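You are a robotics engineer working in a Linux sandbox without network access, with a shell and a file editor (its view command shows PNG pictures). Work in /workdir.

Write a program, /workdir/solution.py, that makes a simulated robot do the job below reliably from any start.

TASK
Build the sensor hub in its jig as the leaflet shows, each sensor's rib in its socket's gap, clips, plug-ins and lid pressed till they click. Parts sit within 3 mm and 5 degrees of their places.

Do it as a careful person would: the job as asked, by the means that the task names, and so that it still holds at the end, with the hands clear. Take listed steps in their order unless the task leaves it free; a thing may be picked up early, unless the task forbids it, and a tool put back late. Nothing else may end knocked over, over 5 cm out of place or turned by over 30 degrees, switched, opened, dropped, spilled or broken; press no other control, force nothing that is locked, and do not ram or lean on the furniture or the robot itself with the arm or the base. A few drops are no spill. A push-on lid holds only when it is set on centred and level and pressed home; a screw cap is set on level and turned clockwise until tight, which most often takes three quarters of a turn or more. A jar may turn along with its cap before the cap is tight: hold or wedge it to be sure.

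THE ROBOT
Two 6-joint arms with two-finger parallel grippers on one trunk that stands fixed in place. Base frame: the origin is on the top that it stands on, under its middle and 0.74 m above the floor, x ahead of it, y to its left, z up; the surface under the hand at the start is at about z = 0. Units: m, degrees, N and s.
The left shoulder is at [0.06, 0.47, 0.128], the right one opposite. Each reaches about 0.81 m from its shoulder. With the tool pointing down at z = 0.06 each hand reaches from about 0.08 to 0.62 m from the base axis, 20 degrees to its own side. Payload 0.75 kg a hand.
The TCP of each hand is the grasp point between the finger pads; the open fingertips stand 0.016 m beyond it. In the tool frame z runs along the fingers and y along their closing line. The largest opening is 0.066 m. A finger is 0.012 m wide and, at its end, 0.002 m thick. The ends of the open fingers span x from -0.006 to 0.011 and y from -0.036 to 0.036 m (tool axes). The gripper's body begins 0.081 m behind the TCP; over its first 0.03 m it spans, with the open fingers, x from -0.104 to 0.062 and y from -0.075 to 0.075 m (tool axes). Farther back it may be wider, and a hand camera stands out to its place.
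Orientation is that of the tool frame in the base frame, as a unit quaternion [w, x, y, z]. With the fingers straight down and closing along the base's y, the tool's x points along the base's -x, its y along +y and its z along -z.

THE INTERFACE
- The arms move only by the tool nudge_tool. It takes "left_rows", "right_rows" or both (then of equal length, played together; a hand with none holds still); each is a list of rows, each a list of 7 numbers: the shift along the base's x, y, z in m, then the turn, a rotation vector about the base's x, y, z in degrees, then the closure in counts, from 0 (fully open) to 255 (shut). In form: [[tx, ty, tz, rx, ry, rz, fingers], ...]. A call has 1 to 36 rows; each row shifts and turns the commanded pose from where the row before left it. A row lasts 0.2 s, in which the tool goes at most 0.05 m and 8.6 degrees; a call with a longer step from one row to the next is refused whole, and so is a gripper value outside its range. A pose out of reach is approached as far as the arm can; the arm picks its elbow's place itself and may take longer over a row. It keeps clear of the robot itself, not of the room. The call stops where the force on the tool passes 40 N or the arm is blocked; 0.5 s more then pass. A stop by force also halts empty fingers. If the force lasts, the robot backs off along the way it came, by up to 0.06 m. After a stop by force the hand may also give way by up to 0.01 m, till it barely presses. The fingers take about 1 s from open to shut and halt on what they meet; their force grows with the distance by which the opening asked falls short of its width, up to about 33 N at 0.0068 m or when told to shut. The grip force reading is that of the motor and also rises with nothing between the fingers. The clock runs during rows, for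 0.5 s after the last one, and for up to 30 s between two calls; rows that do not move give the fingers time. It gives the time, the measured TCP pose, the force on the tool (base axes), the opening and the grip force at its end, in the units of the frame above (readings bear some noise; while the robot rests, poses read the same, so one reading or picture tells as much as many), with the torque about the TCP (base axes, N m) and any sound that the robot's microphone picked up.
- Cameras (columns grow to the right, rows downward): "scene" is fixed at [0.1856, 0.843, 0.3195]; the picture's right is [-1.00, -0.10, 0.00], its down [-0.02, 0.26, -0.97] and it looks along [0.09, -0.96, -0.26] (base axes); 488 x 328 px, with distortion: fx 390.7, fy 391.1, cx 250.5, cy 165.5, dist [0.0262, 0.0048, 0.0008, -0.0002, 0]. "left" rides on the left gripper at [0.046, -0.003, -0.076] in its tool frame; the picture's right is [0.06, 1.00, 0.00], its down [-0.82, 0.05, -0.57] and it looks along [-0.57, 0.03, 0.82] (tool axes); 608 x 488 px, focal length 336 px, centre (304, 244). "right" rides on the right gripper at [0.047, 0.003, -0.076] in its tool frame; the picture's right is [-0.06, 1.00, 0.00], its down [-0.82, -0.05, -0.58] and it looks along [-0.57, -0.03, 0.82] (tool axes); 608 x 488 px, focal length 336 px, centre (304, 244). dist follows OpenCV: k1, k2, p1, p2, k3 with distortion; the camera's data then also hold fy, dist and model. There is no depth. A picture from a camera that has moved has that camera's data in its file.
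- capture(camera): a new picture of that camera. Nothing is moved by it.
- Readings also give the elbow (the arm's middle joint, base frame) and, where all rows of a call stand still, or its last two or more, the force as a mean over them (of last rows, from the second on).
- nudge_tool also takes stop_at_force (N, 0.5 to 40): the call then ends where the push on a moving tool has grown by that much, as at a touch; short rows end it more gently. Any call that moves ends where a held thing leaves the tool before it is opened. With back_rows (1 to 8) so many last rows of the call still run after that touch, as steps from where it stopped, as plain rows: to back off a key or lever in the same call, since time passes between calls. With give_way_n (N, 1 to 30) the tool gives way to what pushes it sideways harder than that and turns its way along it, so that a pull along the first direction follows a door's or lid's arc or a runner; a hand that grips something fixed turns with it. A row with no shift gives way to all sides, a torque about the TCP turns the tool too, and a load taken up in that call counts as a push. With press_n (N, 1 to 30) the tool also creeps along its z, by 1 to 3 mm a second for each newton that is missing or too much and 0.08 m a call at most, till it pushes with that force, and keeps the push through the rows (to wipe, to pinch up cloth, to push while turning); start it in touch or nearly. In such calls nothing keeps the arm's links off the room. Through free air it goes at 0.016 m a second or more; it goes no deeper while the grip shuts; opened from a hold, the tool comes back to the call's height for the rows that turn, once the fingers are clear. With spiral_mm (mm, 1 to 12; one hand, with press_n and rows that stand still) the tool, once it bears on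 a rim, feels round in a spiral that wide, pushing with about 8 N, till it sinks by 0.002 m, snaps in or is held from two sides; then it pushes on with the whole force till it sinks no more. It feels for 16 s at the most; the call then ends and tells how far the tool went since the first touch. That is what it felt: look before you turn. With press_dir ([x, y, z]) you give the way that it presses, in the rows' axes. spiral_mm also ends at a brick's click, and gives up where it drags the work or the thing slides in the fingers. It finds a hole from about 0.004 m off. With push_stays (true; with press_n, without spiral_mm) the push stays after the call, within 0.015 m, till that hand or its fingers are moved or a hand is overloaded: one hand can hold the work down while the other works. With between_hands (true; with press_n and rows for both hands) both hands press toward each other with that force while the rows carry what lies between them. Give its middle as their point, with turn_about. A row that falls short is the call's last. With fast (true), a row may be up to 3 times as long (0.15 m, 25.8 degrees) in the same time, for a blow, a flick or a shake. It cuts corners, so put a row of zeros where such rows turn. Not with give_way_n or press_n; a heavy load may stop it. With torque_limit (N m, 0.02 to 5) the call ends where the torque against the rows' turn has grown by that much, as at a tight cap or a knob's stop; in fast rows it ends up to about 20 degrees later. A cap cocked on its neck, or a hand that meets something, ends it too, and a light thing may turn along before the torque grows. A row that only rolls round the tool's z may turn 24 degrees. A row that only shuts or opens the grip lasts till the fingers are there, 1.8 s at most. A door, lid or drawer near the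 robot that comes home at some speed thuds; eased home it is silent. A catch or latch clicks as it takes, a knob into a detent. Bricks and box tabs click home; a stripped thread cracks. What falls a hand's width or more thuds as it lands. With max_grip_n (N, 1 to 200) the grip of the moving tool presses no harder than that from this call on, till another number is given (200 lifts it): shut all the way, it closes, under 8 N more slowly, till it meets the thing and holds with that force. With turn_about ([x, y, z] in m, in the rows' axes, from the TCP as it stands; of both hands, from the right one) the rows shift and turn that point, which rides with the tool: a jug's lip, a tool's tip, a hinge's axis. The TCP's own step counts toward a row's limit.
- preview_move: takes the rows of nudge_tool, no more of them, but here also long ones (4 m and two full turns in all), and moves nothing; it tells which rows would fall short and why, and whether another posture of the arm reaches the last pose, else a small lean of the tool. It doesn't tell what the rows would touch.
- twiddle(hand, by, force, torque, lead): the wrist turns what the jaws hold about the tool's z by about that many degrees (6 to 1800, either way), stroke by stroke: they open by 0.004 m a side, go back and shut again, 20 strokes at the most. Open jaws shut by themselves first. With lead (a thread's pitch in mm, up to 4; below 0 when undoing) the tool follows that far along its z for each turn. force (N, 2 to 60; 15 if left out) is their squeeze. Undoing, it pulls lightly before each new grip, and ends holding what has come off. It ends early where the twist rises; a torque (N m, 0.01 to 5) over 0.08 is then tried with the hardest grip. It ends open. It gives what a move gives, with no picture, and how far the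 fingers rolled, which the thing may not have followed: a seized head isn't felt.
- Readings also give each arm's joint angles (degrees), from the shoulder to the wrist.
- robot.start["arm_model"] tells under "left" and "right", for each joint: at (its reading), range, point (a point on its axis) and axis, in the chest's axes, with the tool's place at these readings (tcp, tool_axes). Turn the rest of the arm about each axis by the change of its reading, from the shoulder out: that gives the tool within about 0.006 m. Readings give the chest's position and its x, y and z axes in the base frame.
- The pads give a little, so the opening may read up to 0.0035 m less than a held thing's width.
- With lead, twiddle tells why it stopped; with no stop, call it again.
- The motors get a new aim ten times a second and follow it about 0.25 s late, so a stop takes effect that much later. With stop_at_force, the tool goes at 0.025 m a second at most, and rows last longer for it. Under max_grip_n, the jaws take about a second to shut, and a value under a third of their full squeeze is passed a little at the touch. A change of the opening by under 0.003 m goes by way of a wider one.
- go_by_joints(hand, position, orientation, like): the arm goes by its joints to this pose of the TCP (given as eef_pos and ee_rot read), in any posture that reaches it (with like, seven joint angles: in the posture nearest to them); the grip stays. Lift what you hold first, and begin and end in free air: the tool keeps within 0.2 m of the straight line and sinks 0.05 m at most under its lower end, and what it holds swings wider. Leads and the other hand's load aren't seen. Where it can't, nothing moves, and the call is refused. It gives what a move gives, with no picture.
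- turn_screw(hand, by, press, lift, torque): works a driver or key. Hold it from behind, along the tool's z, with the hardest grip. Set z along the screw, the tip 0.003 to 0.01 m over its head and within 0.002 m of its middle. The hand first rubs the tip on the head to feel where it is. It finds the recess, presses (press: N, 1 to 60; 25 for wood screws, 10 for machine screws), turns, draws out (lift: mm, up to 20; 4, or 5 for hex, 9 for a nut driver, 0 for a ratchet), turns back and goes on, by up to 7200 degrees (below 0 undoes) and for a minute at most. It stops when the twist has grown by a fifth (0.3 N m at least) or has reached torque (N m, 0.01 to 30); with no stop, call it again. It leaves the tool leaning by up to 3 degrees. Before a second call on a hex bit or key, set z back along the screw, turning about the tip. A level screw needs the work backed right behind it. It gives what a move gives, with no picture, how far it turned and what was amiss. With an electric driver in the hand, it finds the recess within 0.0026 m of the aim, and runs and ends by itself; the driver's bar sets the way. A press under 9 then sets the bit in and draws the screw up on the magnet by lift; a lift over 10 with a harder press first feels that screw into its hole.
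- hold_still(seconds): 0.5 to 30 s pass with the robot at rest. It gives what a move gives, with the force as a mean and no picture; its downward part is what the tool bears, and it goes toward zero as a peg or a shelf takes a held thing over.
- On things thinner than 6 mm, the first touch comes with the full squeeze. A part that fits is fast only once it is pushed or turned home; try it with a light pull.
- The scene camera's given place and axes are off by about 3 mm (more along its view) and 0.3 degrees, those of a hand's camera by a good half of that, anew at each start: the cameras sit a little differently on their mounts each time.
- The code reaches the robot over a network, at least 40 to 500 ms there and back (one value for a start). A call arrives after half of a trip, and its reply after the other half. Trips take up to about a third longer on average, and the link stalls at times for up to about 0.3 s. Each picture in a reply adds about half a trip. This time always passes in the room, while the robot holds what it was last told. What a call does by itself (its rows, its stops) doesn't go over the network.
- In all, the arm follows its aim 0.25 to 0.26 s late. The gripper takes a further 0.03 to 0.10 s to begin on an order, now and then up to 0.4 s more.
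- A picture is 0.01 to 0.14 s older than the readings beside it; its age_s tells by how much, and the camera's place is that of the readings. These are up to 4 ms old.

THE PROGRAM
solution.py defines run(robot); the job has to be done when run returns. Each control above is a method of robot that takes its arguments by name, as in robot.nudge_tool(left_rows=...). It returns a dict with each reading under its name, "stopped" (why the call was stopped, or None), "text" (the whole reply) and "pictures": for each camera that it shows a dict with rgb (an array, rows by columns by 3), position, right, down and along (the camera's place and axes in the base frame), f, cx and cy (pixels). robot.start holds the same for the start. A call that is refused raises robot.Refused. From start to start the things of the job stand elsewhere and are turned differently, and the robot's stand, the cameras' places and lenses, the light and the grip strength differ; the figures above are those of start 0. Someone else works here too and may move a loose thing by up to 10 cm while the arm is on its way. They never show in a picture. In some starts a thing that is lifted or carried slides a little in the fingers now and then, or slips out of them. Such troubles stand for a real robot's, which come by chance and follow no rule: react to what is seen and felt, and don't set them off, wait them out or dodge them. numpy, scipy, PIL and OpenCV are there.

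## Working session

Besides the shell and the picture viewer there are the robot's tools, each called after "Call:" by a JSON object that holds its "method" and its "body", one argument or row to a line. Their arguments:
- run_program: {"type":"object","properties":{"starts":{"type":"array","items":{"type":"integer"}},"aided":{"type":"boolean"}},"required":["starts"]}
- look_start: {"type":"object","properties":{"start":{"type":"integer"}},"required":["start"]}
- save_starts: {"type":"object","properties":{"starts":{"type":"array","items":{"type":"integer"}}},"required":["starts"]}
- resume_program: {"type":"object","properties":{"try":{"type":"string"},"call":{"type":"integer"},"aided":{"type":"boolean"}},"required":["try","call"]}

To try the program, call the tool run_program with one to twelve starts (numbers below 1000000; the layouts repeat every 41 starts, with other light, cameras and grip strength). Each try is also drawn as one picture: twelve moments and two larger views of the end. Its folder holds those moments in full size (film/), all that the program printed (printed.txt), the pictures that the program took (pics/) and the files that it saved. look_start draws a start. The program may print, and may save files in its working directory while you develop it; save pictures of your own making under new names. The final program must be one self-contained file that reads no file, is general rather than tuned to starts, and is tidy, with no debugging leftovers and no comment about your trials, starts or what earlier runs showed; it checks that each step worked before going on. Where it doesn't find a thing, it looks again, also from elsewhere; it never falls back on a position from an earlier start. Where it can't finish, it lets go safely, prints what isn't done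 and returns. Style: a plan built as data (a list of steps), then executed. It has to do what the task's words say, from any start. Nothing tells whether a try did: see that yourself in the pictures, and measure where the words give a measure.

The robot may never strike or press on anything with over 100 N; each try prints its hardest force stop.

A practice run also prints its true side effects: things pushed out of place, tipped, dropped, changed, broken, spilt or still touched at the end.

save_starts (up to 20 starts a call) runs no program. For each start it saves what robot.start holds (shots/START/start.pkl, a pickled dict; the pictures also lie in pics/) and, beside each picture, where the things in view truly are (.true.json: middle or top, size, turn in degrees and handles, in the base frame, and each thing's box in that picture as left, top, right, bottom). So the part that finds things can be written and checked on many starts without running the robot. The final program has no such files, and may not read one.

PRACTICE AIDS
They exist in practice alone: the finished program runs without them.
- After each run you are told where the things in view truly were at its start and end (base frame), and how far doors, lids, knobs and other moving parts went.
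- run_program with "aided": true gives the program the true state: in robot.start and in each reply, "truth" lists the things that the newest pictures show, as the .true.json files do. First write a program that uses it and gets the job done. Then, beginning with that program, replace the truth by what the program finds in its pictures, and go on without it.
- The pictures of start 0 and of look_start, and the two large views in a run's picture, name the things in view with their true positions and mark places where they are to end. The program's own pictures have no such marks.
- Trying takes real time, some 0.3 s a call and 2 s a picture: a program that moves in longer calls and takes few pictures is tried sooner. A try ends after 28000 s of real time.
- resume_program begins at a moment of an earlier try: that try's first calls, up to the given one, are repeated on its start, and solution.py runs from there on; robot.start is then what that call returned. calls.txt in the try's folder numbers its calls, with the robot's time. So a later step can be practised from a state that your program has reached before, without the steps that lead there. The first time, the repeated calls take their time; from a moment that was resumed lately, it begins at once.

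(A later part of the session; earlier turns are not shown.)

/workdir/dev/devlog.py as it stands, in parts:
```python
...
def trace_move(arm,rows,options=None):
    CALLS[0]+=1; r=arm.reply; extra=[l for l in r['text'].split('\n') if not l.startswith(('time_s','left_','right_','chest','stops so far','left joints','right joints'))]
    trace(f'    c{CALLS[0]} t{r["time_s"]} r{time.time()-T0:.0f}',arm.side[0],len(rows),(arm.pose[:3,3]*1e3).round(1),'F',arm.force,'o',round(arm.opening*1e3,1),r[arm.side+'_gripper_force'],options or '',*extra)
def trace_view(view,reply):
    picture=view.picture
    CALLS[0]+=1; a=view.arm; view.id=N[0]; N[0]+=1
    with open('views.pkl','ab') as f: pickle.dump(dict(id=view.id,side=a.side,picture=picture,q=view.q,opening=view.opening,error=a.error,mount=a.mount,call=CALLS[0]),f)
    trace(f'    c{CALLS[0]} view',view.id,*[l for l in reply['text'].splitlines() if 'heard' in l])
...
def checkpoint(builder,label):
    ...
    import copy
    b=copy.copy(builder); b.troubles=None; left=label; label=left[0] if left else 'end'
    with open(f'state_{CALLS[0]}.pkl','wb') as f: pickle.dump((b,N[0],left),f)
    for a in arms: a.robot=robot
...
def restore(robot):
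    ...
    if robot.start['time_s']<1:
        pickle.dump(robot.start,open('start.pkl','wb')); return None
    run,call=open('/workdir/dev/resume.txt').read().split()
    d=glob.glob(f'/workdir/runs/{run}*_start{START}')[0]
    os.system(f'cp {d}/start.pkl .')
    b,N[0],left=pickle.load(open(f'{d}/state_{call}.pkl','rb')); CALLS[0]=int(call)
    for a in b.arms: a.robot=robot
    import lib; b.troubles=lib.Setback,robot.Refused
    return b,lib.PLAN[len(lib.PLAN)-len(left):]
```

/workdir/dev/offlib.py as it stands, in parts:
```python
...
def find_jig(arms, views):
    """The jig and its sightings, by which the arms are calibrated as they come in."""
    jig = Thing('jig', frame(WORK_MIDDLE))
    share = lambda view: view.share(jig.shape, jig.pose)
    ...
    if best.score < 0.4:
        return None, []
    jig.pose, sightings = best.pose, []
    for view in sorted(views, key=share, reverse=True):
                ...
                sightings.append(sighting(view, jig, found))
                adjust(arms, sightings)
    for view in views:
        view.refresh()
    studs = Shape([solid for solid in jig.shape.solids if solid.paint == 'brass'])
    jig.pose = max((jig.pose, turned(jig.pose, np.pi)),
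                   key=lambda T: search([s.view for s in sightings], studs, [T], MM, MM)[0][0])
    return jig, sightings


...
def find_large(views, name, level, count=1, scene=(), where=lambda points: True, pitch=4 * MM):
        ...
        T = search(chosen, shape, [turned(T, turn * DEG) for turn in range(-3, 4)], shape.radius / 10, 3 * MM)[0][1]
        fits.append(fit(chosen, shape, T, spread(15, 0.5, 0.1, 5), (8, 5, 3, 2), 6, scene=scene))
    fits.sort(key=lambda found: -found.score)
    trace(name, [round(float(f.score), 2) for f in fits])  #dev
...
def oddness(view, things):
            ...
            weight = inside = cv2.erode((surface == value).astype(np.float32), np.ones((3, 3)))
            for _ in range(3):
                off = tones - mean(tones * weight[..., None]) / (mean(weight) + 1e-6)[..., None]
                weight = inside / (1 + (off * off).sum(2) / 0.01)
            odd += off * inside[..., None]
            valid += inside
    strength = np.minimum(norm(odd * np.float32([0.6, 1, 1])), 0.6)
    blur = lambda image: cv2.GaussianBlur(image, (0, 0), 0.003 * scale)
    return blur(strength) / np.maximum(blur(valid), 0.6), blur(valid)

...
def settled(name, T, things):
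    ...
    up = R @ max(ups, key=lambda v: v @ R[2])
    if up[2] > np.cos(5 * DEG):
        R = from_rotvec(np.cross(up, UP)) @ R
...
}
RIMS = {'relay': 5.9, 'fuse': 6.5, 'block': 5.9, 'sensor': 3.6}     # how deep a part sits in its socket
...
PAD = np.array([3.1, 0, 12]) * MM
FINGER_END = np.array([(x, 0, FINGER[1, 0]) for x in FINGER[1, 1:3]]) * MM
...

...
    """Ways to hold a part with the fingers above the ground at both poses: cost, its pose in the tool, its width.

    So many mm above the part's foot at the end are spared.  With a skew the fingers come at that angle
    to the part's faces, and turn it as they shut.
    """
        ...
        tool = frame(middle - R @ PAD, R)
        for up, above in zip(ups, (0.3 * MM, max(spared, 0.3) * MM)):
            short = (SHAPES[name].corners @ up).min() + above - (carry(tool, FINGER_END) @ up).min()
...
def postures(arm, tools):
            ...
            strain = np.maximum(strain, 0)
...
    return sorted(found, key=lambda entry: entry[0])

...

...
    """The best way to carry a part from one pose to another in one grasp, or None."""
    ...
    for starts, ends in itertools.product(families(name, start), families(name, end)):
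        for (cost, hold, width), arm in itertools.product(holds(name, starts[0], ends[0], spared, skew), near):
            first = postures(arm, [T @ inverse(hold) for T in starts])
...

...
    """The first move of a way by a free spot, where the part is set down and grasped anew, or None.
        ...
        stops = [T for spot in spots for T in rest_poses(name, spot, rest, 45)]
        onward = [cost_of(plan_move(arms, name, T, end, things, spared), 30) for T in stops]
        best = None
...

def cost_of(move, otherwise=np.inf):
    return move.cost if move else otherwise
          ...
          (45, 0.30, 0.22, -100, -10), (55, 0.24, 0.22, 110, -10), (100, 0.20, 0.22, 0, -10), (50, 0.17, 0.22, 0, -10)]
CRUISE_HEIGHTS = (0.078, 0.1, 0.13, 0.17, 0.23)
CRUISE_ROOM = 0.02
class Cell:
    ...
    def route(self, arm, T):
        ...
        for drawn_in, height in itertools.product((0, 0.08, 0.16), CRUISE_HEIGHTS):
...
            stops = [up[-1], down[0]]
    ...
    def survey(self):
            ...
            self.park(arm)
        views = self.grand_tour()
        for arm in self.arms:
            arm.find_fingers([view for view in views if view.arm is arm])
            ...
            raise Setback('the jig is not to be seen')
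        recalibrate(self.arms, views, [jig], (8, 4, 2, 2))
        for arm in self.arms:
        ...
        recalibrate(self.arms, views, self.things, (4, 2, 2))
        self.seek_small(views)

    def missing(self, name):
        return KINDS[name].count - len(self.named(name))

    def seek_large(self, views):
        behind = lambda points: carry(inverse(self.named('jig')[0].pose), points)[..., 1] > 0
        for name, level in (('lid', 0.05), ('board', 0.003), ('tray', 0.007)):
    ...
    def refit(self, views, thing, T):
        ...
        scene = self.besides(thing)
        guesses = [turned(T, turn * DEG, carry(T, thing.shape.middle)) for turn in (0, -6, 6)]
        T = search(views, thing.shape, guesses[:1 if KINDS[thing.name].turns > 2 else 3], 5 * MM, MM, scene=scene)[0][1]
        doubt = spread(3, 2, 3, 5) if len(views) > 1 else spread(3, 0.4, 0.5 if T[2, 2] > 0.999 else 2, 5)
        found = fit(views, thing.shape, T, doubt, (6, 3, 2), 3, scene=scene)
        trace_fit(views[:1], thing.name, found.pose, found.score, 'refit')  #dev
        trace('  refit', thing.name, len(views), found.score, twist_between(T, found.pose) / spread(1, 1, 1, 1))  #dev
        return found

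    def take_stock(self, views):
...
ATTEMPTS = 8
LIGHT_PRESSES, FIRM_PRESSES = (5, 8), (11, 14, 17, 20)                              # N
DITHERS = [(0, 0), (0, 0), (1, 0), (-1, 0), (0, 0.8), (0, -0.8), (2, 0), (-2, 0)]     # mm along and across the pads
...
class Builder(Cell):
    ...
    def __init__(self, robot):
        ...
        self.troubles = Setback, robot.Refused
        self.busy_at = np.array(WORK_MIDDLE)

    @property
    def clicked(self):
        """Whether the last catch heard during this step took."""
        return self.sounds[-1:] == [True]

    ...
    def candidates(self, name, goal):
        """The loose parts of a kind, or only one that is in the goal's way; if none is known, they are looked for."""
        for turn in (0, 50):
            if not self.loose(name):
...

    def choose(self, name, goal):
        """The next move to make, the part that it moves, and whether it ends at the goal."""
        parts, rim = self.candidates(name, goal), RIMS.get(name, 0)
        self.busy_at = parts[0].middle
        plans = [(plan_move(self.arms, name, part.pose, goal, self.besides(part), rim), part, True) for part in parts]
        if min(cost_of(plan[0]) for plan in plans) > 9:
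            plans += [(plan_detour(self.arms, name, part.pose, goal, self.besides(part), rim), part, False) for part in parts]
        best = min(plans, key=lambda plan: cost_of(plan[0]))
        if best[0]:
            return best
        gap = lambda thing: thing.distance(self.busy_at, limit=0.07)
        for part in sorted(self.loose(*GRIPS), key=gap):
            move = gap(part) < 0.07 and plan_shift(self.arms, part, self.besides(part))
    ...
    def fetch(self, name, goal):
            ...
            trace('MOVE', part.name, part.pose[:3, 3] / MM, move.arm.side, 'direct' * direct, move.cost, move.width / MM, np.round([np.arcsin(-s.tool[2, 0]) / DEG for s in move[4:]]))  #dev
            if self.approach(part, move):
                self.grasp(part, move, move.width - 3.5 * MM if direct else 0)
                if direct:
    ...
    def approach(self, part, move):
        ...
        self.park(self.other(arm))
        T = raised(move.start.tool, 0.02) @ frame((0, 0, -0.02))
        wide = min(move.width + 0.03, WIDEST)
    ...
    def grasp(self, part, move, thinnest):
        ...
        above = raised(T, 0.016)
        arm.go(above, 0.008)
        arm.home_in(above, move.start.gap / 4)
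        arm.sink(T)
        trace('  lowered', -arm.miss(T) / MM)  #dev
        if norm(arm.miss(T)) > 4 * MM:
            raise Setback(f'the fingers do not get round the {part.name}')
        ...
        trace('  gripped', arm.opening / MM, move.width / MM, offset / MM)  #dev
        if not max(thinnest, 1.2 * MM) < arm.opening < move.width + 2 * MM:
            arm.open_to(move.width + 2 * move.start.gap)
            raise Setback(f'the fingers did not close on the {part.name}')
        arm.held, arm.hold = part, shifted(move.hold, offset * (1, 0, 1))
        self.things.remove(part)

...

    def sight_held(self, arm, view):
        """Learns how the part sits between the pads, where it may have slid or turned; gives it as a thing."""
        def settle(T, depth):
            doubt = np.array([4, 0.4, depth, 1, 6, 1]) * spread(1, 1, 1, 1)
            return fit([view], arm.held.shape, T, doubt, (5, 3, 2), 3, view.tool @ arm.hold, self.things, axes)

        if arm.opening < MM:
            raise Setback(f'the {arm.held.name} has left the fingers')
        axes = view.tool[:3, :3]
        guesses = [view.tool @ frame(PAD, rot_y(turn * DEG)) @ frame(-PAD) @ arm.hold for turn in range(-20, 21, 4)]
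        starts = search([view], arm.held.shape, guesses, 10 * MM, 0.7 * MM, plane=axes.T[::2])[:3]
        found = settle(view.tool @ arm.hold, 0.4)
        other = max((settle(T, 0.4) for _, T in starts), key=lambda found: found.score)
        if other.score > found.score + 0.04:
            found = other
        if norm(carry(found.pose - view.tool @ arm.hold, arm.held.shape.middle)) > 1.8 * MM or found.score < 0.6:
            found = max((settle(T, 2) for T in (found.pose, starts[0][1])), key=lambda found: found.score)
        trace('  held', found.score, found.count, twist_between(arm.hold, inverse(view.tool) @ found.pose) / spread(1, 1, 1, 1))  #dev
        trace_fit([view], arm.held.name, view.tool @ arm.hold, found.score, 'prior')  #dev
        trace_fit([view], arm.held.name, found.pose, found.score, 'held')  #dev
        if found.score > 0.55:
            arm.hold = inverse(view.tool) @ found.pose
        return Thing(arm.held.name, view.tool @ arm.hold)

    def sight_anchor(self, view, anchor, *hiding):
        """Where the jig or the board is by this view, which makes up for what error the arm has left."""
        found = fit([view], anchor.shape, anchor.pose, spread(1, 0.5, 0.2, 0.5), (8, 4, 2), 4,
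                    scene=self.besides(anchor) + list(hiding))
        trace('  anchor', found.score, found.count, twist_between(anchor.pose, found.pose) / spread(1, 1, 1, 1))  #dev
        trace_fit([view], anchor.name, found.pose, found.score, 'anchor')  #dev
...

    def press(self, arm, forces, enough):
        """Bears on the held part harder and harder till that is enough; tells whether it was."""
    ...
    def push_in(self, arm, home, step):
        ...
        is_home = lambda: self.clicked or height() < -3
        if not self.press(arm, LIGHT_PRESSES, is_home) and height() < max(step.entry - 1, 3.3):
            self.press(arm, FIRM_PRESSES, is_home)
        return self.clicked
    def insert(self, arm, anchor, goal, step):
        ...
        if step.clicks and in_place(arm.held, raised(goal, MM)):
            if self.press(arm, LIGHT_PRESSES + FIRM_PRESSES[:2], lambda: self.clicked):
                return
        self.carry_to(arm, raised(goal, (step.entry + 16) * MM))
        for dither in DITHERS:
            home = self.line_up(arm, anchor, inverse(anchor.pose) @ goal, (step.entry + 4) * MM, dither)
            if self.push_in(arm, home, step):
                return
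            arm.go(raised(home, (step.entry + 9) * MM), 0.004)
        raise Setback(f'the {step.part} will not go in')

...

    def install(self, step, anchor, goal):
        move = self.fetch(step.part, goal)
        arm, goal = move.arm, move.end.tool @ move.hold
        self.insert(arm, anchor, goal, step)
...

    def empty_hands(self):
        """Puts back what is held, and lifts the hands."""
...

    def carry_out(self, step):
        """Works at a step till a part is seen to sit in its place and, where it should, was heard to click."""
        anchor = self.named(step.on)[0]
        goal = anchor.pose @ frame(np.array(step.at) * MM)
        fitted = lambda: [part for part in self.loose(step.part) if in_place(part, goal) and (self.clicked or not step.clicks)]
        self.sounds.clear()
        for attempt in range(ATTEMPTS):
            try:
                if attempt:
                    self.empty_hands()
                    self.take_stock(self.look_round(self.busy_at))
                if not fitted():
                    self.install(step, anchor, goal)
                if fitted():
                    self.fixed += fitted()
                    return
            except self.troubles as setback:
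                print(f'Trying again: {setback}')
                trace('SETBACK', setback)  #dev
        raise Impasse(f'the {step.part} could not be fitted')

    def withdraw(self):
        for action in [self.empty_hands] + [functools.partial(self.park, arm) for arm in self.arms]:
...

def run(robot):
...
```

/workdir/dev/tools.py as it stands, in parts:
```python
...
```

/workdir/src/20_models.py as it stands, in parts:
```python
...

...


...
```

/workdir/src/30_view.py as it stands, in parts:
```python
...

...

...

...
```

View /workdir/v/a.png

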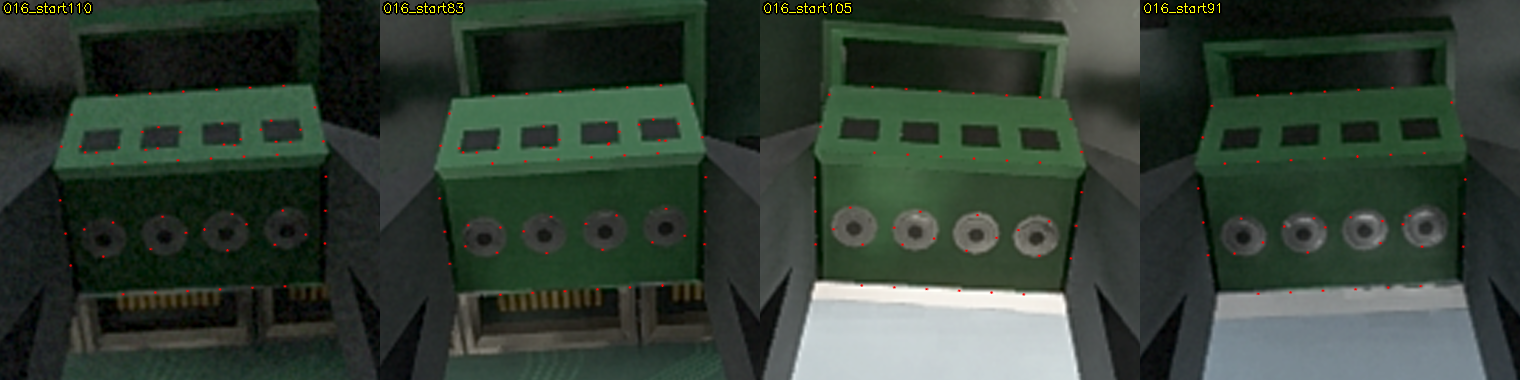

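```bash
cd /workdir && cp -r src v/src_ctx3
cd dev && cat > e.py <<'E'
from ed import *
sub('models',
("""        solids += [disc((x, 0), 2, (17, 19.2), 'dark', sides=10), slab((x, -7.05), (3.8, 0.1), (9.8, 15.1), 'black')]
""","""        solids += [disc((x, 0), 2, (17, 19.2), 'dark', sides=10)]
        solids += [slab((x, y), (3.8, 0.1), (9.8, 15.1), 'black') for y in (-7.05, 7.05)]
"""),
("Kind(block_solids, 1, 1, [(0, 0), (90, 0), (-90, 0), (0, 90), (0, -90), (180, 0)])","Kind(block_solids, 1, 2, [(0, 0), (90, 0), (0, 90), (180, 0)])"),
("""    return [disc((0, 0), 108, (0, 2), 'black'), disc((0, 0), 70, (0, 130), 'black')]
""","""    plate = placed([disc((0, 0), 106, (0, 8), 'black', sides=8)], frame(R=rot_z(np.pi / 8)))
    return plate + [disc((0, 0), 70, (0, 130), 'black')]
"""))
sub('view',
('''class Fit(namedtuple('Fit', 'pose score count information')):
    """score is the share of the count of edge points that the pictures bear out."""
''','''class Fit(namedtuple('Fit', 'pose score crosswise count information')):
    """score is the share of the count of edge points that the pictures bear out; crosswise is that of the level ones."""
'''),
("information, score, count = np.zeros((6, 6)), 0.0, 0\n    for","for"),
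("return Fit(T, 0.0, 0, np.zeros((6, 6)))","return Fit(T, 0.0, 0.0, 0, np.zeros((6, 6)))"),
("""        count = sum(edges.seen.sum() for edges in sets)
        score = (trust * np.exp(-0.5 * miss ** 2)).sum() / max(count, 1)
    return Fit(T, score, count, information)
""","""    seen = np.concatenate([edges.seen for edges in sets])
    level = np.concatenate([edges.normals[:, 1] for edges in sets]) ** 2
    borne = trust * np.exp(-0.5 * miss ** 2)
    return Fit(T, borne.sum() / max(seen.sum(), 1), borne @ level / max(seen @ level, 1), seen.sum(), information)
"""))
sub('arm',
("""        self.given_mount =""","""        self.mishaps = []                      # the tool's poses for grasps that came to nothing
        self.given_mount ="""),
("""        path = self.swing(self.q, self.joints_for(raised(T, 0.15))[0])
        rows = self.rows(path[::-2][::-1] + [self.joints_for(T)[0] + SLACK * (0, 1, 1.5, 0, 0, 0)], split=False)
""","""        stops = [self.joints_for(P)[0] for P in (self.aloft(hover(T), 0.1), self.aloft(hover(T), 0.02), hover(T), T)]
        stops[-1] += SLACK * (0, 1, 1.5, 0, 0, 0)
        rows = self.rows(self.swing(self.q, stops[0])[::-2][::-1] + stops[1:], split=False)
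"""),
("""        return not short or str(len(rows)) not in re.findall(r'\\d+', short[1])
""","""        return not short or all(int(row) < len(rows) - 1 for row in re.findall(r'\\d+', short[1]))

    def aloft(self, T, by):
        \"\"\"The pose T raised by that much and, if it is close to the arm's own foot, drawn away from that.\"\"\"
        out = (T[:3, 3] - self.shoulder) * (1, 1, 0)
        return shifted(T, by * UP + unit(out) * np.clip(0.18 - norm(out), 0, 1.5 * by))
"""),
("""class Arm:
""","""def hover(T):
    \"\"\"The tool's pose for a close look before a grasp at the pose T.\"\"\"
    return raised(T, 0.02) @ frame((0, 0, -0.02))


class Arm:
"""))
sub('grasps',
("""RIMS = {'relay': 5.9, 'fuse': 6.5, 'block': 5.9, 'sensor': 3.6}     # how deep a part sits in its socket
""","""RIMS = {'relay': 5.9, 'fuse': 6.5, 'block': 5.9, 'sensor': 3.6}     # how deep a part sits in its socket
FREEBOARD = 3                                                       # how far the fingers keep above a rim, to press home
"""),
("def holds(name, start, end, rim, skew):","def holds(name, start, end, spared, skew):"),
("""    With a skew the fingers""","""    So many mm above the part's foot at the end are spared.  With a skew the fingers"""),
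("come at that angle to the part's faces, and turn it as they shut.","come at that angle\n    to the part's faces, and turn it as they shut."),
("(0.3 * MM, (rim + 1) * MM if rim else 0.3 * MM)","(0.3 * MM, max(spared, 0.3) * MM)"),
("""            found.append((((np.pi - tilt_of(T)) / (30 * DEG)) ** 2 + 2 * strain @ strain + 0.05 * abs(q[5]), T, q))
""","""            tried = sum(norm(P[:3, 3] - T[:3, 3]) < 0.012 and angle_between(P, T) < 16 * DEG for P in arm.mishaps)
            lean = (np.pi - tilt_of(T)) / (30 * DEG)
            found.append((lean ** 2 + 2 * strain @ strain + 0.05 * abs(q[5]) + 1.5 * tried, T, q))
"""),
("def plan_move(arms, name, start, end, things, rim=0, skew=0):","def plan_move(arms, name, start, end, things, spared=0, skew=0):"),
("holds(name, starts[0], ends[0], rim, skew)","holds(name, starts[0], ends[0], spared, skew)"),
("def plan_detour(arms, name, start, end, things, rim):","def plan_detour(arms, name, start, end, things, spared):"),
("plan_move(arms, name, T, end, things, rim), 30)","plan_move(arms, name, T, end, things, spared), 30)"))
sub('cell',
("up = arm.line(A, raised(A, max(0, height - lowest(arm.q))), 0.02)","up = arm.line(A, arm.aloft(A, max(0, height - lowest(arm.q))), 0.02)"),
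("down = arm.line(B, raised(B, max(0, height - lowest(end))), 0.012)[::-1] + [end]","down = arm.line(B, arm.aloft(B, max(0, height - lowest(end))), 0.012)[::-1] + [end]"))
E
python3 e.py; cat > t.py <<'E'
from tools import *
F=[f for f in stream(folder('016_start84')+'/fits.pkl') if f['tag']=='refit' and f['name']=='relay']
_,V=loadrun('016_start84',ids={82,83,84,85,86})
T=F[2]['pose']; print(F[2]['ids'],F[2]['score']); v=V[86]; sh=SHAPES['relay']
for s,P in search([v],sh,[turned(T,t*DEG) for t in(0,-6,6)],5*MM,MM)+[(0,T)]:
    for reaches in ((6,3,2),(10,6,3,2)):
        f=fit([v],sh,P,spread(3,.4,.5,5),reaches,3); print(round(s,2),tw(twist_between(T,P)),round(f.score,2),tw(twist_between(T,f.pose)))
e=Edges(v,sh,T,3); print(e.shadowed.mean(),norm(v.eye-T[:3,3]))
E
python3 t.py
```

```text
[86] 0.4515518481014621
0.15 [0. 0. 0. 0. 0. 0.] 0.45 [ 0.    0.01  0.03 -0.    0.   -0.23]
0.15 [0. 0. 0. 0. 0. 0.] 0.71 [-1.78  0.54  0.05 -0.   -0.02 -0.47]
0.15 [ 0.  0.  0. -0.  0.  6.] 0.7 [-1.76  0.53  0.05 -0.01 -0.02  3.84]
0.15 [ 0.  0.  0. -0.  0.  6.] 0.71 [-1.78  0.6   0.04 -0.   -0.02  2.74]
0.15 [ 0.  0.  0.  0. -0. -6.] 0.7 [-1.74  0.56  0.07 -0.   -0.02 -1.62]
0.15 [ 0.  0.  0.  0. -0. -6.] 0.7 [-1.77  0.53  0.05 -0.   -0.02 -1.22]
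0 [0. 0. 0. 0. 0. 0.] 0.45 [ 0.    0.01  0.03 -0.    0.   -0.23]
0 [0. 0. 0. 0. 0. 0.] 0.71 [-1.78  0.54  0.05 -0.   -0.02 -0.47]
0.0 0.15147476771576704
```

```bash
cd /workdir/dev && cat > e.py <<'E'
from ed import *
sub('arm',
("""        self.held, self.hold = None, None      # the part in the fingers and its pose in the tool's frame
""","""        self.held = None                       # the part in the fingers
        self.hold = self.first_hold = None     # its pose in the tool's frame, now and as it was grasped
"""),
("""True as it takes, False as it lets go.""","""1 as it takes, -1 as it lets go."""),
("[sound != 'pop' for sound in","[-1 if sound == 'pop' else 1 for sound in"))
sub('grasps',
('''def cost_of(''','''def plan_landing(arm, things):
    """A pose at which to set down what is held, lying as nearly as it did as the hand allows, or None."""
    part = arm.held
    spots = [free_spot(arm, arm.pose[:3, 3], things, part.shape.radius)] + [part.middle * (1, 1, 0)] * (part.name not in SMALL)
    axis = (part.pose @ inverse(arm.hold))[:3, 1]
    for tip in np.array([0, 12, -12, 24, -24, 40, -40]) * DEG:
        turns = [rot_z(yaw * DEG) @ from_rotvec(tip * axis) @ part.pose[:3, :3] for yaw in range(0, 360, 20)]
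        for _, T, q in postures(arm, [resting(part.shape, R, spot) @ inverse(arm.hold) for R in turns for spot in spots]):
            points, needs = arm.body(q, arm.opening + 8 * MM)
            covered = Thing(part.name, T @ arm.hold).distance([thing.middle * (1, 1, 0) for thing in things]) < 0.015
            if not covered and clearance(things, points + 4 * MM * UP, needs, 4 * MM) > 2 * MM and arm.allows(T):
                return T @ arm.hold
    return None


def cost_of('''))
sub('arm',
("def allows(self, T, opening):","def allows(self, T, opening=None):"),
("        if abs(self.opening - opening) > 4 * MM:","        if opening and abs(self.opening - opening) > 4 * MM:"))
sub('find',
("""        fits.append(fit(chosen, shape, T, spread(15, 0.5, 0.1, 5), (8, 5, 3, 2), 6, scene=scene))
""","""        flat = fit(chosen, shape, T, spread(15, 0.5, 0.1, 5), (8, 5, 3, 2), 6, scene=scene)
        aslant = fit(chosen, shape, T, spread(15, 10, 8, 5), (16, 12, 8, 5, 3, 2), 6, scene=scene) if name in GRIPS else flat
        fits.append(aslant if aslant.score > flat.score + 0.1 else flat)
"""),
("if up[2] > np.cos(5 * DEG):","if up[2] > np.cos((5 if name in SMALL else 1.5) * DEG):"))
cut('cell',"        guesses = [turned(T, turn * DEG, carry","        trace_fit(views[:1]","""        guesses = [turned(T, turn * DEG, carry(T, thing.shape.middle)) for turn in (0, -6, 6)]
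        starts = search(views, thing.shape, guesses[:1 if KINDS[thing.name].turns > 2 else 3], 5 * MM, MM, scene=scene)
        doubt = spread(3, 2, 3, 5) if len(views) > 1 else spread(3, 0.4, 0.5 if T[2, 2] > 0.999 else 2, 5)
        found = fit(views, thing.shape, starts[0][1], doubt, (6, 3, 2), 3, scene=scene)
        for start in [T] + [pose for _, pose in starts]:
            if found.score < 0.65:
                found = max(found, fit(views, thing.shape, start, doubt, (10, 6, 3, 2), 3, scene=scene), key=lambda f: f.score)
""")
cut('cell',"        views = self.grand_tour()\n","        recalibrate(self.arms, views, [jig]","""        views, jig = [], None
        for turn in TOURS:
            if not jig:
                views += self.grand_tour(turn)
                for arm in self.arms:
                    arm.find_fingers([view for view in views if view.arm is arm])
                jig = find_jig(self.arms, views)
        if not jig:
            raise Impasse('the jig is not to be seen')
""")
sub('cell',
("""        self.seek_small(views)

    def missing""","""        self.seek_small(views)
        if any(map(self.missing, [*GRIPS, 'tray'])):
            views += self.grand_tour(TOURS[-1])
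            self.seek_large(views)
            self.seek_small(views)

    def missing"""),
("CRUISE_HEIGHTS =","TOURS = (0, 50)       # how much further the camera is turned, from one round of the outlooks to the next\nCRUISE_HEIGHTS ="))
sub('calibrate',
('''"""The jig and its sightings, by which the arms are calibrated as they come in."""
''','''"""The jig, or None.  The arms are calibrated by its sightings as they come in."""
    for view in views:
        view.refresh()
'''),
("        return None, []\n","        return None\n"),
("    return jig, sightings\n","    return jig\n"),
("""                adjust(arms, sightings)
    for view""","""                adjust(arms, sightings)
    if not sightings:
        return None
    for view"""))

sub('skills',
("""        self.busy_at = np.array(WORK_MIDDLE)
""","""        self.busy_at = np.array(WORK_MIDDLE)
        self.fitted = {}          # the part that each finished step put in
        self.latched = 0          # how many catches hold, by what was heard before this step
"""),
("self.sounds[-1:] == [True]","self.sounds[-1:] == [1]"),
("for turn in (0, 50):","for turn in TOURS:"))
cut('skills',"    def choose(self","        best = min(plans",'''    def choose(self, name, goal):
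        """The next move to make, the part that it moves, and whether it ends at the goal."""
        def each(planner):
            return [(planner(self.arms, name, part.pose, goal, self.besides(part), spared), part, planner is plan_move)
                    for part in parts]

        parts, spared = self.candidates(name, goal), RIMS.get(name, 0) + FREEBOARD
        self.busy_at = parts[0].middle
        plans = each(plan_move)
        if min(cost_of(plan[0]) for plan in plans) > 9:
            plans += each(plan_detour)
''')
sub('skills',
("""            if self.approach(part, move):
""","""            move.arm.mishaps.append(move.start.tool)
            if self.approach(part, move):
"""),
("T = raised(move.start.tool, 0.02) @ frame((0, 0, -0.02))","T = hover(move.start.tool)"),
("""        arm.go(above, 0.008)
        arm.home_in(above, move.start.gap / 4)
        arm.sink(T)
        trace('  lowered', -arm.miss(T) / MM)  #dev
""","""        for _ in range(3):
            arm.go(above, 0.008)
            arm.home_in(above, move.start.gap / 4)
            arm.sink(T)
            trace('  lowered', -arm.miss(T) / MM)  #dev
            if norm(arm.miss(T)) < 2.5 * MM and arm.miss(T)[2] < 1.5 * MM:
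                break
"""),
("arm.opening < move.width + 2 * MM","arm.opening < move.width + 3 * MM"),
("""        arm.held, arm.hold = part, shifted(move.hold, offset * (1, 0, 1))
""","""        arm.held = part
        arm.hold = arm.first_hold = shifted(move.hold, offset * (1, 0, 1))
"""))
cut('skills',"    def sight_held(","    def sight_anchor",'''    def sight_held(self, arm, view):
        """Sees whether the part sits between the pads as it did, or has slid, or even turned; tells whether it was made out."""
        def settle(T, sideways, depth, pitch):
            doubt = np.array([sideways, 0.4, depth, 0.5, pitch, 0.5]) * spread(1, 1, 1, 1)
            return fit([view], arm.held.shape, T, doubt, (4, 3, 2), 3, view.tool @ arm.hold, self.things, axes)

        def seek(turns, radius, step, pitch):
            guesses = [view.tool @ frame(PAD, rot_y(turn * DEG)) @ frame(-PAD) @ arm.hold for turn in turns]
            starts = search([view], arm.held.shape, guesses, radius, step, plane=axes.T[::2])[:3]
            return max((settle(T, 3, 2, pitch) for _, T in starts), key=lambda found: found.score + found.crosswise)

        if arm.opening < MM:
            raise Setback(f'the {arm.held.name} has left the fingers')
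        axes = view.tool[:3, :3]
        found, slid = settle(view.tool @ arm.hold, 0.5, 0.08, 0.1), seek((-3, 0, 3), 10 * MM, 0.7 * MM, 0.1)
        if slid.crosswise > max(found.crosswise + 0.12, 0.55):
            found = slid
        if found.crosswise < 0.5:
            swung = seek(range(-45, 46, 3), 6 * MM, MM, 30)
            if swung.crosswise > max(found.crosswise + 0.25, 0.6) and swung.score * swung.count > 1.2 * found.score * found.count:
                found = swung
        trace('  held', found.crosswise, found.score, twist_between(arm.hold, inverse(view.tool) @ found.pose) / spread(1, 1, 1, 1))  #dev
        trace_fit([view], arm.held.name, view.tool @ arm.hold, found.crosswise, 'prior')  #dev
        trace_fit([view], arm.held.name, found.pose, found.crosswise, 'held')  #dev
        if found.crosswise > 0.45:
            arm.hold = inverse(view.tool) @ found.pose
        return max(found.crosswise, found.score) > 0.38

''')
cut('skills',"        for _ in range(3):\n            view = arm.look()","    def press(",'''        name = arm.held.name
        for _ in range(4):
            view = arm.look()
            if not self.sight_held(arm, view):
                raise Setback(f'the {name} cannot be made out between the fingers')
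            slide = arm.hold @ inverse(arm.first_hold)
            if norm(carry(slide, PAD) - PAD) > 6 * MM or tilt_of(slide) > 12 * DEG:
                raise Setback(f'the {name} has slid too far in the fingers')
            home = self.sight_anchor(view, anchor, Thing(name, view.tool @ arm.hold)) @ seat @ inverse(arm.hold)
            home = shifted(home, dither @ np.array([np.cross(UP, home[:3, 1]), home[:3, 1]]) * MM)
            over, point = raised(home, above), arm.hold[:3, 3]
            steady = norm(arm.miss(over, point)) < 6 * MM and angle_between(arm.pose, home) < 2 * DEG
            arm.home_in(over, 0.5 * MM, point)
            if steady and norm(arm.miss(over, point)[:2]) < 1.5 * MM:
                return home
        raise Setback(f'the {name} cannot be lined up')

''')
sub('skills',
("""        for dither in DITHERS:
            home = self.line_up(arm, anchor, inverse(anchor.pose) @ goal, (step.entry + 4) * MM, dither)
            if self.push_in(arm, home, step):
                return
            arm.go(raised(home, (step.entry + 9) * MM), 0.004)
""","""        silent = 0
        for dither in DITHERS:
            home = self.line_up(arm, anchor, inverse(anchor.pose) @ goal, (step.entry + 4) * MM, dither)
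            if self.push_in(arm, home, step):
                return
            silent += -arm.miss(home)[2] < 1.5 * MM
            arm.go(raised(home, (step.entry + 9) * MM), 0.004)
            if silent > 1:
                raise Setback(f'the {step.part} goes down without a click')
"""))
cut('skills',"    def empty_hands(","    def withdraw(",'''    def put_aside(self, arm):
        """Sets down what is held, well out of the way."""
        arm.go(raised(arm.pose, 0.02), 0.007)
        self.sight_held(arm, arm.look())
        pose = plan_landing(arm, self.things)
        if pose is None:
            raise Setback(f'there is no room to set the {arm.held.name} down')
        self.set_down(arm, pose, arm.opening + 8 * MM)

    def empty_hands(self):
        """Gets rid of what is held, and lifts the hands.  A part that has clicked home, or meets the bench early, stays there."""
        for arm in self.arms:
            if arm.held:
                arm.open_to(0)
                grounded = arm.pose[2, 3] < 0.075 and self.named('jig')[0].distance(arm.pose[:3, 3] * (1, 1, 0)) > 0.03
                if arm.opening < MM:
                    self.busy_at, arm.held = arm.pose[:3, 3] * (1, 1, 0), None
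                elif self.clicked or grounded and arm.balked:
                    self.let_go(arm, arm.pose @ arm.hold, arm.opening + 8 * MM)
                else:
                    self.put_aside(arm)
            if arm.pose[2, 3] < 0.1:
                arm.go(arm.aloft(raised(arm.pose, 0.02), 0.02), 0.008)

    def goal_of(self, step):
        return self.named(step.on)[0].pose @ frame(np.array(step.at) * MM)

    def persist(self, step, work, done):
        """Does the work till it is done, taking stock anew after each setback."""
        for attempt in range(ATTEMPTS):
            try:
                if attempt:
                    self.empty_hands()
                    self.take_stock(self.look_round(self.busy_at))
                if not done():
                    work()
                if done():
                    return
            except self.troubles as setback:
                print(f'Trying again: {setback}')
                trace('SETBACK', setback)  #dev
        raise Impasse(f'the {step.part} could not be fitted')

    def carry_out(self, step):
        """Works at a step till a part is seen to sit in its place and, where it should, was heard to click."""
        goal = self.goal_of(step)
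        seated = lambda: [part for part in self.loose(step.part) if in_place(part, goal) and (self.clicked or not step.clicks)]
        self.persist(step, lambda: self.install(step), seated)
        self.finish(step, seated()[0])

    def finish(self, step, part):
        self.fitted[step] = part
        self.fixed.append(part)
        self.latched += sum(self.sounds)
        self.sounds.clear()

    def secure(self):
        """If a catch was heard to let go, goes over the parts fitted so far, nearest first, till it has taken again."""
        steps = sorted((step for step in self.fitted if step.clicks), key=lambda s: norm(self.fitted[s].middle - self.busy_at))
        for step in steps[1:]:
            if self.latched >= len(steps):
                break
            self.fixed.remove(self.fitted.pop(step))
            goal = self.goal_of(step)
            self.take_stock(self.look_round(goal[:3, 3]))
            standing = [part for part in self.loose(step.part) if in_place(part, goal)]
            if standing and self.press_again(standing[0], goal):
                self.finish(step, standing[0])
            else:
                self.carry_out(step)
        self.latched = len(steps)

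    def press_again(self, part, goal):
        """Presses a part that stands in its place, latched or not; tells whether that went smoothly."""
        try:
            move = self.fetch(part.name, goal)
            self.press(move.arm, PRESSES[:4], lambda: self.clicked)
            self.let_go(move.arm, part.pose, move.width + 2 * move.start.gap)
            return True
        except self.troubles:
            self.empty_hands()
            return False

''')
sub('skills',
("""    def install(self, step, anchor, goal):
        move = self.fetch(step.part, goal)
""","""    def install(self, step):
        anchor, move = self.named(step.on)[0], self.fetch(step.part, self.goal_of(step))
"""),
("LIGHT_PRESSES, FIRM_PRESSES = (5, 8), (11, 14, 17, 20)                              # N","PRESSES = (5, 8, 11, 14, 17, 20)                                                      # N"),
("LIGHT_PRESSES + FIRM_PRESSES[:2]","PRESSES[:4]"),
("self.press(arm, LIGHT_PRESSES, is_home)","self.press(arm, PRESSES[:2], is_home)"),
("self.press(arm, FIRM_PRESSES, is_home)","self.press(arm, PRESSES[2:], is_home)"))
# fold persist into carry_out
cut('skills',"    def persist(","    def finish(",'''    def carry_out(self, step):
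        """Works at a step till a part is seen to sit in its place and, where it should, was heard to click."""
        goal = self.goal_of(step)
        seated = lambda: [part for part in self.loose(step.part) if in_place(part, goal) and (self.clicked or not step.clicks)]
        for attempt in range(ATTEMPTS):
            try:
                if attempt:
                    self.empty_hands()
                    self.take_stock(self.look_round(self.busy_at))
                if not seated():
                    self.install(step)
                if seated():
                    return self.finish(step, seated()[0])
            except self.troubles as setback:
                print(f'Trying again: {setback}')
                trace('SETBACK', setback)  #dev
        raise Impasse(f'the {step.part} could not be fitted')

''')
sub('arm',
("""        if not self.send(aims + [aim] * rest):
""","""        self.balked = not self.send(aims + [aim] * rest)
        if self.balked:
"""),
("""        self.closure = 0.0
""","""        self.closure = 0.0
        self.balked = False                    # whether the last path was stopped short
"""),
("mishaps = []                      # the tool's poses for grasps that came to nothing","tried = []                        # the tool's pose for each grasp so far: a second try had better differ"))
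sub('grasps',("arm.mishaps","arm.tried"))
sub('skills',("arm.mishaps","arm.tried"))
cut('plan',"def run(robot)",None,'''def run(robot):
    builder = Builder(robot)
    builder = restore(robot) or builder  #dev
    try:
        if robot.start['time_s'] > 1: builder.survey = int  #dev
        builder.survey()
        for step in PLAN:
            if step in builder.fitted: continue  #dev
            checkpoint(builder, step)  #dev
            builder.secure()
            builder.carry_out(step)
        print('The hub is built.')
    except (Impasse, *builder.troubles) as reason:
        print(f'Stopped: {reason}. Not fitted: ' + ', '.join(step.part for step in PLAN if step not in builder.fitted))
    checkpoint(builder, 'end')  #dev
    builder.withdraw()
''')
s=open('devlog.py').read()
s=s.replace("; left=label; label=left[0] if left else 'end'","").replace("(b,N[0],left),f","(b,N[0]),f").replace("b,N[0],left=pickle","b,N[0]=pickle").replace("return b,lib.PLAN[len(lib.PLAN)-len(left):]","return b")
s=s.replace("call=CALLS[0]),f)","call=CALLS[0],truth=reply.get('truth')),f)")
s=s.replace("def trace_view(","""    if r.get('truth') and arm.held:
        with open('moves.pkl','ab') as f: pickle.dump(dict(call=CALLS[0],name=arm.held.name,tool=arm.pose,hold=arm.hold,first=arm.first_hold,truth=r['truth']),f)
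def trace_view(""").replace("'left joints','right joints')","'left joints','right joints','truth')")
open('devlog.py','w').write(s)
E
python3 e.py && cat > held2.py <<'E'
from tools import *
from held import cases
devlog.QUIET=True
out=[]
for run in sys.argv[2:]:
    for v,name,hold,scene,n in cases(run):
        B=Builder.__new__(Builder); B.things=scene; a=copy.copy(v.arm); a.held=Thing(name,np.eye(4)); a.opening=v.opening
        a.hold=hold if n==1 else last
        rec=[]; lib.trace=lambda *x: rec.append(x)
        ok=B.sight_held(a,v); last=a.hold
        out.append((run,v.id,name,n,rec[0][1],rec[0][2],tw(twist_between(hold,a.hold))[[0,2,4]],v.tool@a.hold))
pickle.dump(out,open(sys.argv[1],'wb'))
E
(python3 held2.py ../v/h1.pkl 016_start{101,105,109,110,111} & sleep 2; python3 held2.py ../v/h2.pkl 016_start{83,84,85,87,91}; wait) 2>&1 | tail; cat > t.py <<'E'
from tools import *
H=pickle.load(open('../v/h1.pkl','rb'))+pickle.load(open('../v/h2.pkl','rb'))
for name in GRIPS:
    X=np.array([h[4:6] for h in H if h[2]==name]); D=np.array([h[6] for h in H if h[2]==name])
    print(name,len(X),*[np.percentile(X[:,k],[0,10,50]) for k in range(2)],'shift',np.median(D,0),D.std(0))
for h in H:
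    if h[4]<.5 or np.abs(h[6]).max()>1.7: print(h[0][9:],*h[1:4],np.array(h[4:6]),h[6].round(1))
E
python3 t.py
```

```text
spacer 81 [0.69 0.79 0.86] [0.72 0.78 0.83] shift [-0.08 -0.    0.01] [0.65 0.59 0.01]
clip 74 [0.62 0.75 0.81] [0.64 0.75 0.8 ] shift [0.17 0.   0.  ] [0.74 1.78 0.01]
relay 45 [0.58 0.62 0.77] [0.56 0.6  0.81] shift [-0.54  1.19 -0.  ] [0.75 1.55 0.03]
fuse 23 [0.69 0.73 0.85] [0.66 0.73 0.86] shift [ 0.04 -0.01  0.  ] [0.57 1.4  0.01]
block 14 [0.8  0.82 0.86] [0.8  0.81 0.87] shift [ 0.07  0.01 -0.02] [0.42 0.02 0.01]
sensor 70 [0.59 0.62 0.72] [0.54 0.62 0.68] shift [-0.14  0.01 -0.01] [0.91 1.41 0.03]
board 19 [0.31 0.74 0.76] [0.26 0.72 0.76] shift [ 0.07 -0.05 -0.02] [0.19 0.17 0.24]
lid 14 [0.87 0.88 0.9 ] [0.85 0.85 0.89] shift [-0.21 -0.09 -0.3 ] [0.28 1.7  0.12]
101 65 clip 2 [0.89 0.89] [ 1.2 -2.5 -0. ]
101 69 clip 1 [0.8  0.79] [ 0.6 -3.  -0. ]
101 70 clip 2 [0.86 0.87] [ 0.8 -3.   0. ]
101 83 clip 1 [0.83 0.81] [ 0.9 -3.6  0. ]
101 84 clip 2 [0.83 0.81] [ 0.9 -3.6  0. ]
101 87 relay 1 [0.81 0.81] [1.1 4.6 0. ]
101 88 relay 2 [0.89 0.86] [1.  4.7 0. ]
101 93 relay 2 [0.64 0.72] [-1.8  1.   0. ]
101 106 sensor 1 [0.71 0.78] [-1.3  3.2 -0. ]
101 107 sensor 2 [0.72 0.75] [-1.3  3.3 -0. ]
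101 170 lid 1 [0.92 0.92] [ 0.4  4.6 -0.3]
101 171 lid 2 [0.93 0.92] [ 0.3  4.6 -0.4]
105 61 clip 2 [0.87 0.85] [-0.4  2.4 -0. ]
105 66 clip 2 [0.86 0.85] [-0.7  2.8  0. ]
105 74 relay 1 [0.75 0.8 ] [ 0.8 -2.5  0. ]
105 78 relay 1 [0.81 0.84] [ 0.8 -1.8 -0. ]
105 79 relay 2 [0.8  0.83] [ 0.8 -1.8 -0. ]
105 92 sensor 2 [0.68 0.65] [-2.5  5.1 -0. ]
105 121 sensor 1 [0.69 0.62] [-1.1  3.5 -0. ]
105 122 sensor 2 [0.82 0.7 ] [-1.   3.5 -0. ]
109 60 clip 1 [0.89 0.89] [-0.9  3.4  0. ]
109 61 clip 2 [0.83 0.82] [-0.9  3.4  0. ]
109 68 clip 1 [0.78 0.76] [ 0.8 -2.3 -0. ]
109 69 clip 2 [0.81 0.8 ] [ 0.9 -2.3 -0. ]
110 65 clip 2 [0.93 0.91] [ 1.2 -2.1  0. ]
110 80 relay 1 [0.82 0.82] [-0.2  2.2  0. ]
110 81 relay 2 [0.84 0.83] [-0.2  2.2  0. ]
110 91 fuse 1 [0.99 0.97] [ 0.4 -1.9  0. ]
110 92 fuse 2 [0.77 0.83] [ 0.5 -1.9 -0. ]
110 99 sensor 1 [0.7  0.74] [-2.4  3.7 -0. ]
110 100 sensor 2 [0.64 0.69] [-2.4  3.7 -0.1]
110 119 sensor 1 [0.69 0.7 ] [-1.8  2.7 -0. ]
110 120 sensor 2 [0.72 0.75] [-1.6  2.7 -0. ]
111 55 spacer 1 [0.89 0.84] [-1.9 -1.3  0. ]
111 56 spacer 2 [0.92 0.87] [-1.9 -1.3 -0. ]
111 67 clip 1 [0.96 0.95] [-1.4  2.2  0. ]
111 68 clip 2 [0.85 0.85] [-1.5  2.2  0. ]
111 85 relay 1 [0.79 0.79] [-1.3  2.7  0. ]
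111 87 relay 1 [0.65 0.62] [-1.2  2.1 -0. ]
111 88 relay 2 [0.62 0.6 ] [-1.3  2.1 -0.1]
111 105 relay 1 [0.63 0.6 ] [-1.4  2.7 -0. ]
111 106 relay 2 [0.6  0.57] [-1.4  2.7 -0. ]
111 120 relay 1 [0.64 0.61] [-1.2  2.6 -0. ]
111 121 relay 2 [0.65 0.62] [-1.2  2.6 -0.1]
111 137 relay 1 [0.66 0.62] [-0.9  2.3 -0. ]
111 138 relay 2 [0.65 0.61] [-0.9  2.3 -0.1]
111 153 relay 1 [0.6  0.57] [-1.   2.8 -0. ]
111 154 relay 2 [0.58 0.56] [-1.   2.8 -0. ]
111 173 relay 1 [0.77 0.75] [-1.3  2.4 -0. ]
111 174 relay 2 [0.78 0.75] [-1.3  2.4 -0. ]
111 180 fuse 2 [0.95 0.94] [ 0.8 -3.9  0. ]
111 197 fuse 2 [0.96 0.94] [ 0.9 -3.7  0. ]
111 208 sensor 1 [0.81 0.81] [-2.7  4.3 -0. ]
111 209 sensor 2 [0.85 0.82] [-2.8  4.3 -0.1]
83 51 spacer 1 [0.69 0.75] [ 0.6 -2.5 -0. ]
83 52 spacer 2 [0.78 0.82] [ 0.6 -2.5 -0. ]
83 68 clip 2 [0.88 0.88] [ 1.6 -2.8 -0. ]
83 79 relay 1 [0.99 0.97] [-1.4  2.1 -0. ]
83 80 relay 2 [0.99 0.98] [-1.4  2.1 -0. ]
83 83 fuse 1 [0.71 0.7 ] [-1.1  3.5  0. ]
83 108 sensor 1 [0.91 0.72] [-1.4  2.6 -0. ]
83 109 sensor 2 [0.82 0.64] [-1.6  2.6 -0. ]
84 60 clip 2 [0.93 0.91] [ 1.1 -2.5 -0. ]
85 60 clip 2 [0.9  0.88] [ 0.9 -2.6  0. ]
85 64 clip 1 [0.87 0.87] [-1.3  2.5  0. ]
85 65 clip 2 [0.83 0.82] [-1.4  2.5  0. ]
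85 68 clip 1 [0.92 0.91] [-1.1  2.4  0. ]
85 69 clip 2 [0.88 0.85] [-1.2  2.3  0. ]
85 73 clip 1 [0.65 0.67] [0.5 5.3 0. ]
85 74 clip 2 [0.62 0.64] [0.5 5.3 0. ]
87 51 board 1 [0.31 0.26] [0. 0. 0.]
91 47 spacer 1 [0.88 0.88] [ 1.3 -2.7 -0. ]
91 48 spacer 2 [0.86 0.87] [ 1.2 -2.7 -0. ]
91 62 clip 2 [0.87 0.85] [ 1.2 -3.4 -0. ]
91 67 clip 2 [0.94 0.93] [ 0.8 -3.   0. ]
91 106 sensor 1 [0.88 0.68] [-0.1  2.  -0. ]
91 107 sensor 2 [0.78 0.69] [-0.  2. -0.]
```

```bash
cd /workdir/dev && cat > e.py <<'E'
from ed import *
cut('skills',"        def settle(T, sideways","        trace('  held'",'''        def settle(T, axes, across, along, pitch):
            doubt = np.array([across, 0.4, along, 0.5, pitch, 0.5]) * spread(1, 1, 1, 1)
            return fit([view], arm.held.shape, T, doubt, (4, 3, 2), 3, before, self.things, axes)

        def offset(mm):
            found = settle(shifted(before, mm * MM * tool[:, 0]), tool, 0.5, 0.03, 0.1)
            return found, min((norm((found.pose - before)[:3, 3]) / (5 * MM)) ** 2, 0.25)

        def slid(mm):
            unclear = 1 / (norm(np.cross(plumb[:, 2], unit(carry(view.tool, PAD) - view.eye))) + 0.01)
            return settle(shifted(before, mm * MM * plumb[:, 2]), plumb, 0.03, 2, 0.1), (0.07 if mm > 0 else 0.12) * unclear

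        if arm.opening < MM:
            raise Setback(f'the {arm.held.name} has left the fingers')
        before, tool = view.tool @ arm.hold, view.tool[:3, :3]
        level = unit(np.cross(UP, tool[:, 1]))
        plumb = np.c_[level, tool[:, 1], np.cross(level, tool[:, 1])]
        found, odds = offset(0)
        if found.crosswise - 4 * odds < 0.7:
            guesses = [(found, odds), *map(offset, (-3, -1.5, 1.5, 3)), *map(slid, (-5, -3, 2, 4, 6, 8))]
            found = max(guesses, key=lambda guess: guess[0].score + guess[0].crosswise - guess[1])[0]
        if found.crosswise < 0.5:
            turns = [view.tool @ frame(PAD, rot_y(turn * DEG)) @ frame(-PAD) @ arm.hold for turn in range(-60, 61, 3)]
            starts = search([view], arm.held.shape, turns, 12 * MM, MM, plane=tool.T[::2])[:4]
            swung = max((settle(T, tool, 3, 3, 30) for _, T in starts), key=lambda found: found.merit)
            if swung.crosswise > max(found.crosswise + 0.25, 0.6) and swung.score * swung.count > found.score * found.count:
                found = swung
''')
E
python3 e.py; (python3 held2.py ../v/h1.pkl 016_start{101,105,109,110,111} & sleep 2; python3 held2.py ../v/h2.pkl 016_start{83,84,85,87,91}; wait) 2>&1 | tail; python3 t.py
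```

```text
spacer 81 [0.56 0.78 0.86] [0.59 0.75 0.82] shift [-0.11 -0.    0.01] [0.67 0.   0.01]
clip 74 [0.53 0.71 0.79] [0.54 0.72 0.78] shift [0.02 0.   0.  ] [0.56 0.53 0.01]
relay 45 [0.43 0.59 0.75] [0.51 0.66 0.8 ] shift [-0.23  0.    0.01] [1.09 2.07 6.84]
fuse 23 [0.64 0.73 0.82] [0.66 0.72 0.81] shift [-0.2 -0.  -0. ] [0.55 0.   0.01]
block 14 [0.8  0.82 0.86] [0.8  0.81 0.87] shift [ 0.08  0.   -0.02] [0.43 0.   0.01]
sensor 70 [0.52 0.57 0.69] [0.54 0.6  0.66] shift [-0.06  0.   -0.01] [0.54 0.27 0.03]
board 19 [0.31 0.74 0.76] [0.26 0.71 0.75] shift [ 0.06 -0.01 -0.03] [0.18 0.04 0.24]
lid 14 [0.74 0.75 0.87] [0.75 0.75 0.85] shift [-0.17 -0.04 -0.23] [0.29 1.65 0.2 ]
101 69 clip 1 [0.79 0.79] [ 0.5 -2.7 -0. ]
101 70 clip 2 [0.87 0.88] [ 0.6 -2.7 -0. ]
101 87 relay 1 [0.82 0.82] [0.9 5.  0. ]
101 88 relay 2 [0.9  0.85] [0.9 5.  0. ]
101 170 lid 1 [0.91 0.91] [ 0.1  4.7 -0.6]
101 171 lid 2 [0.93 0.92] [ 0.2  4.7 -0.4]
111 55 spacer 1 [0.79 0.76] [-2.4 -0.   0. ]
111 56 spacer 2 [0.85 0.8 ] [-2.5 -0.   0. ]
111 87 relay 1 [1.   0.99] [-1.2 -1.5 -8.2]
111 88 relay 2 [0.52 0.59] [-1.2 -1.5 -8.2]
111 106 relay 2 [0.93 0.84] [ 6.5 -6.5 39.9]
111 120 relay 1 [0.43 0.51] [0. 0. 0.]
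111 137 relay 1 [1.   0.86] [-0.2  5.  11.1]
111 138 relay 2 [0.99 0.88] [-0.2  5.  11.1]
111 153 relay 1 [1.   0.87] [-0.3  5.2 10.9]
111 154 relay 2 [0.99 0.86] [-0.3  5.2 10.9]
85 74 clip 2 [0.69 0.69] [ 2.5  0.  -0. ]
87 51 board 1 [0.31 0.26] [0. 0. 0.]
```

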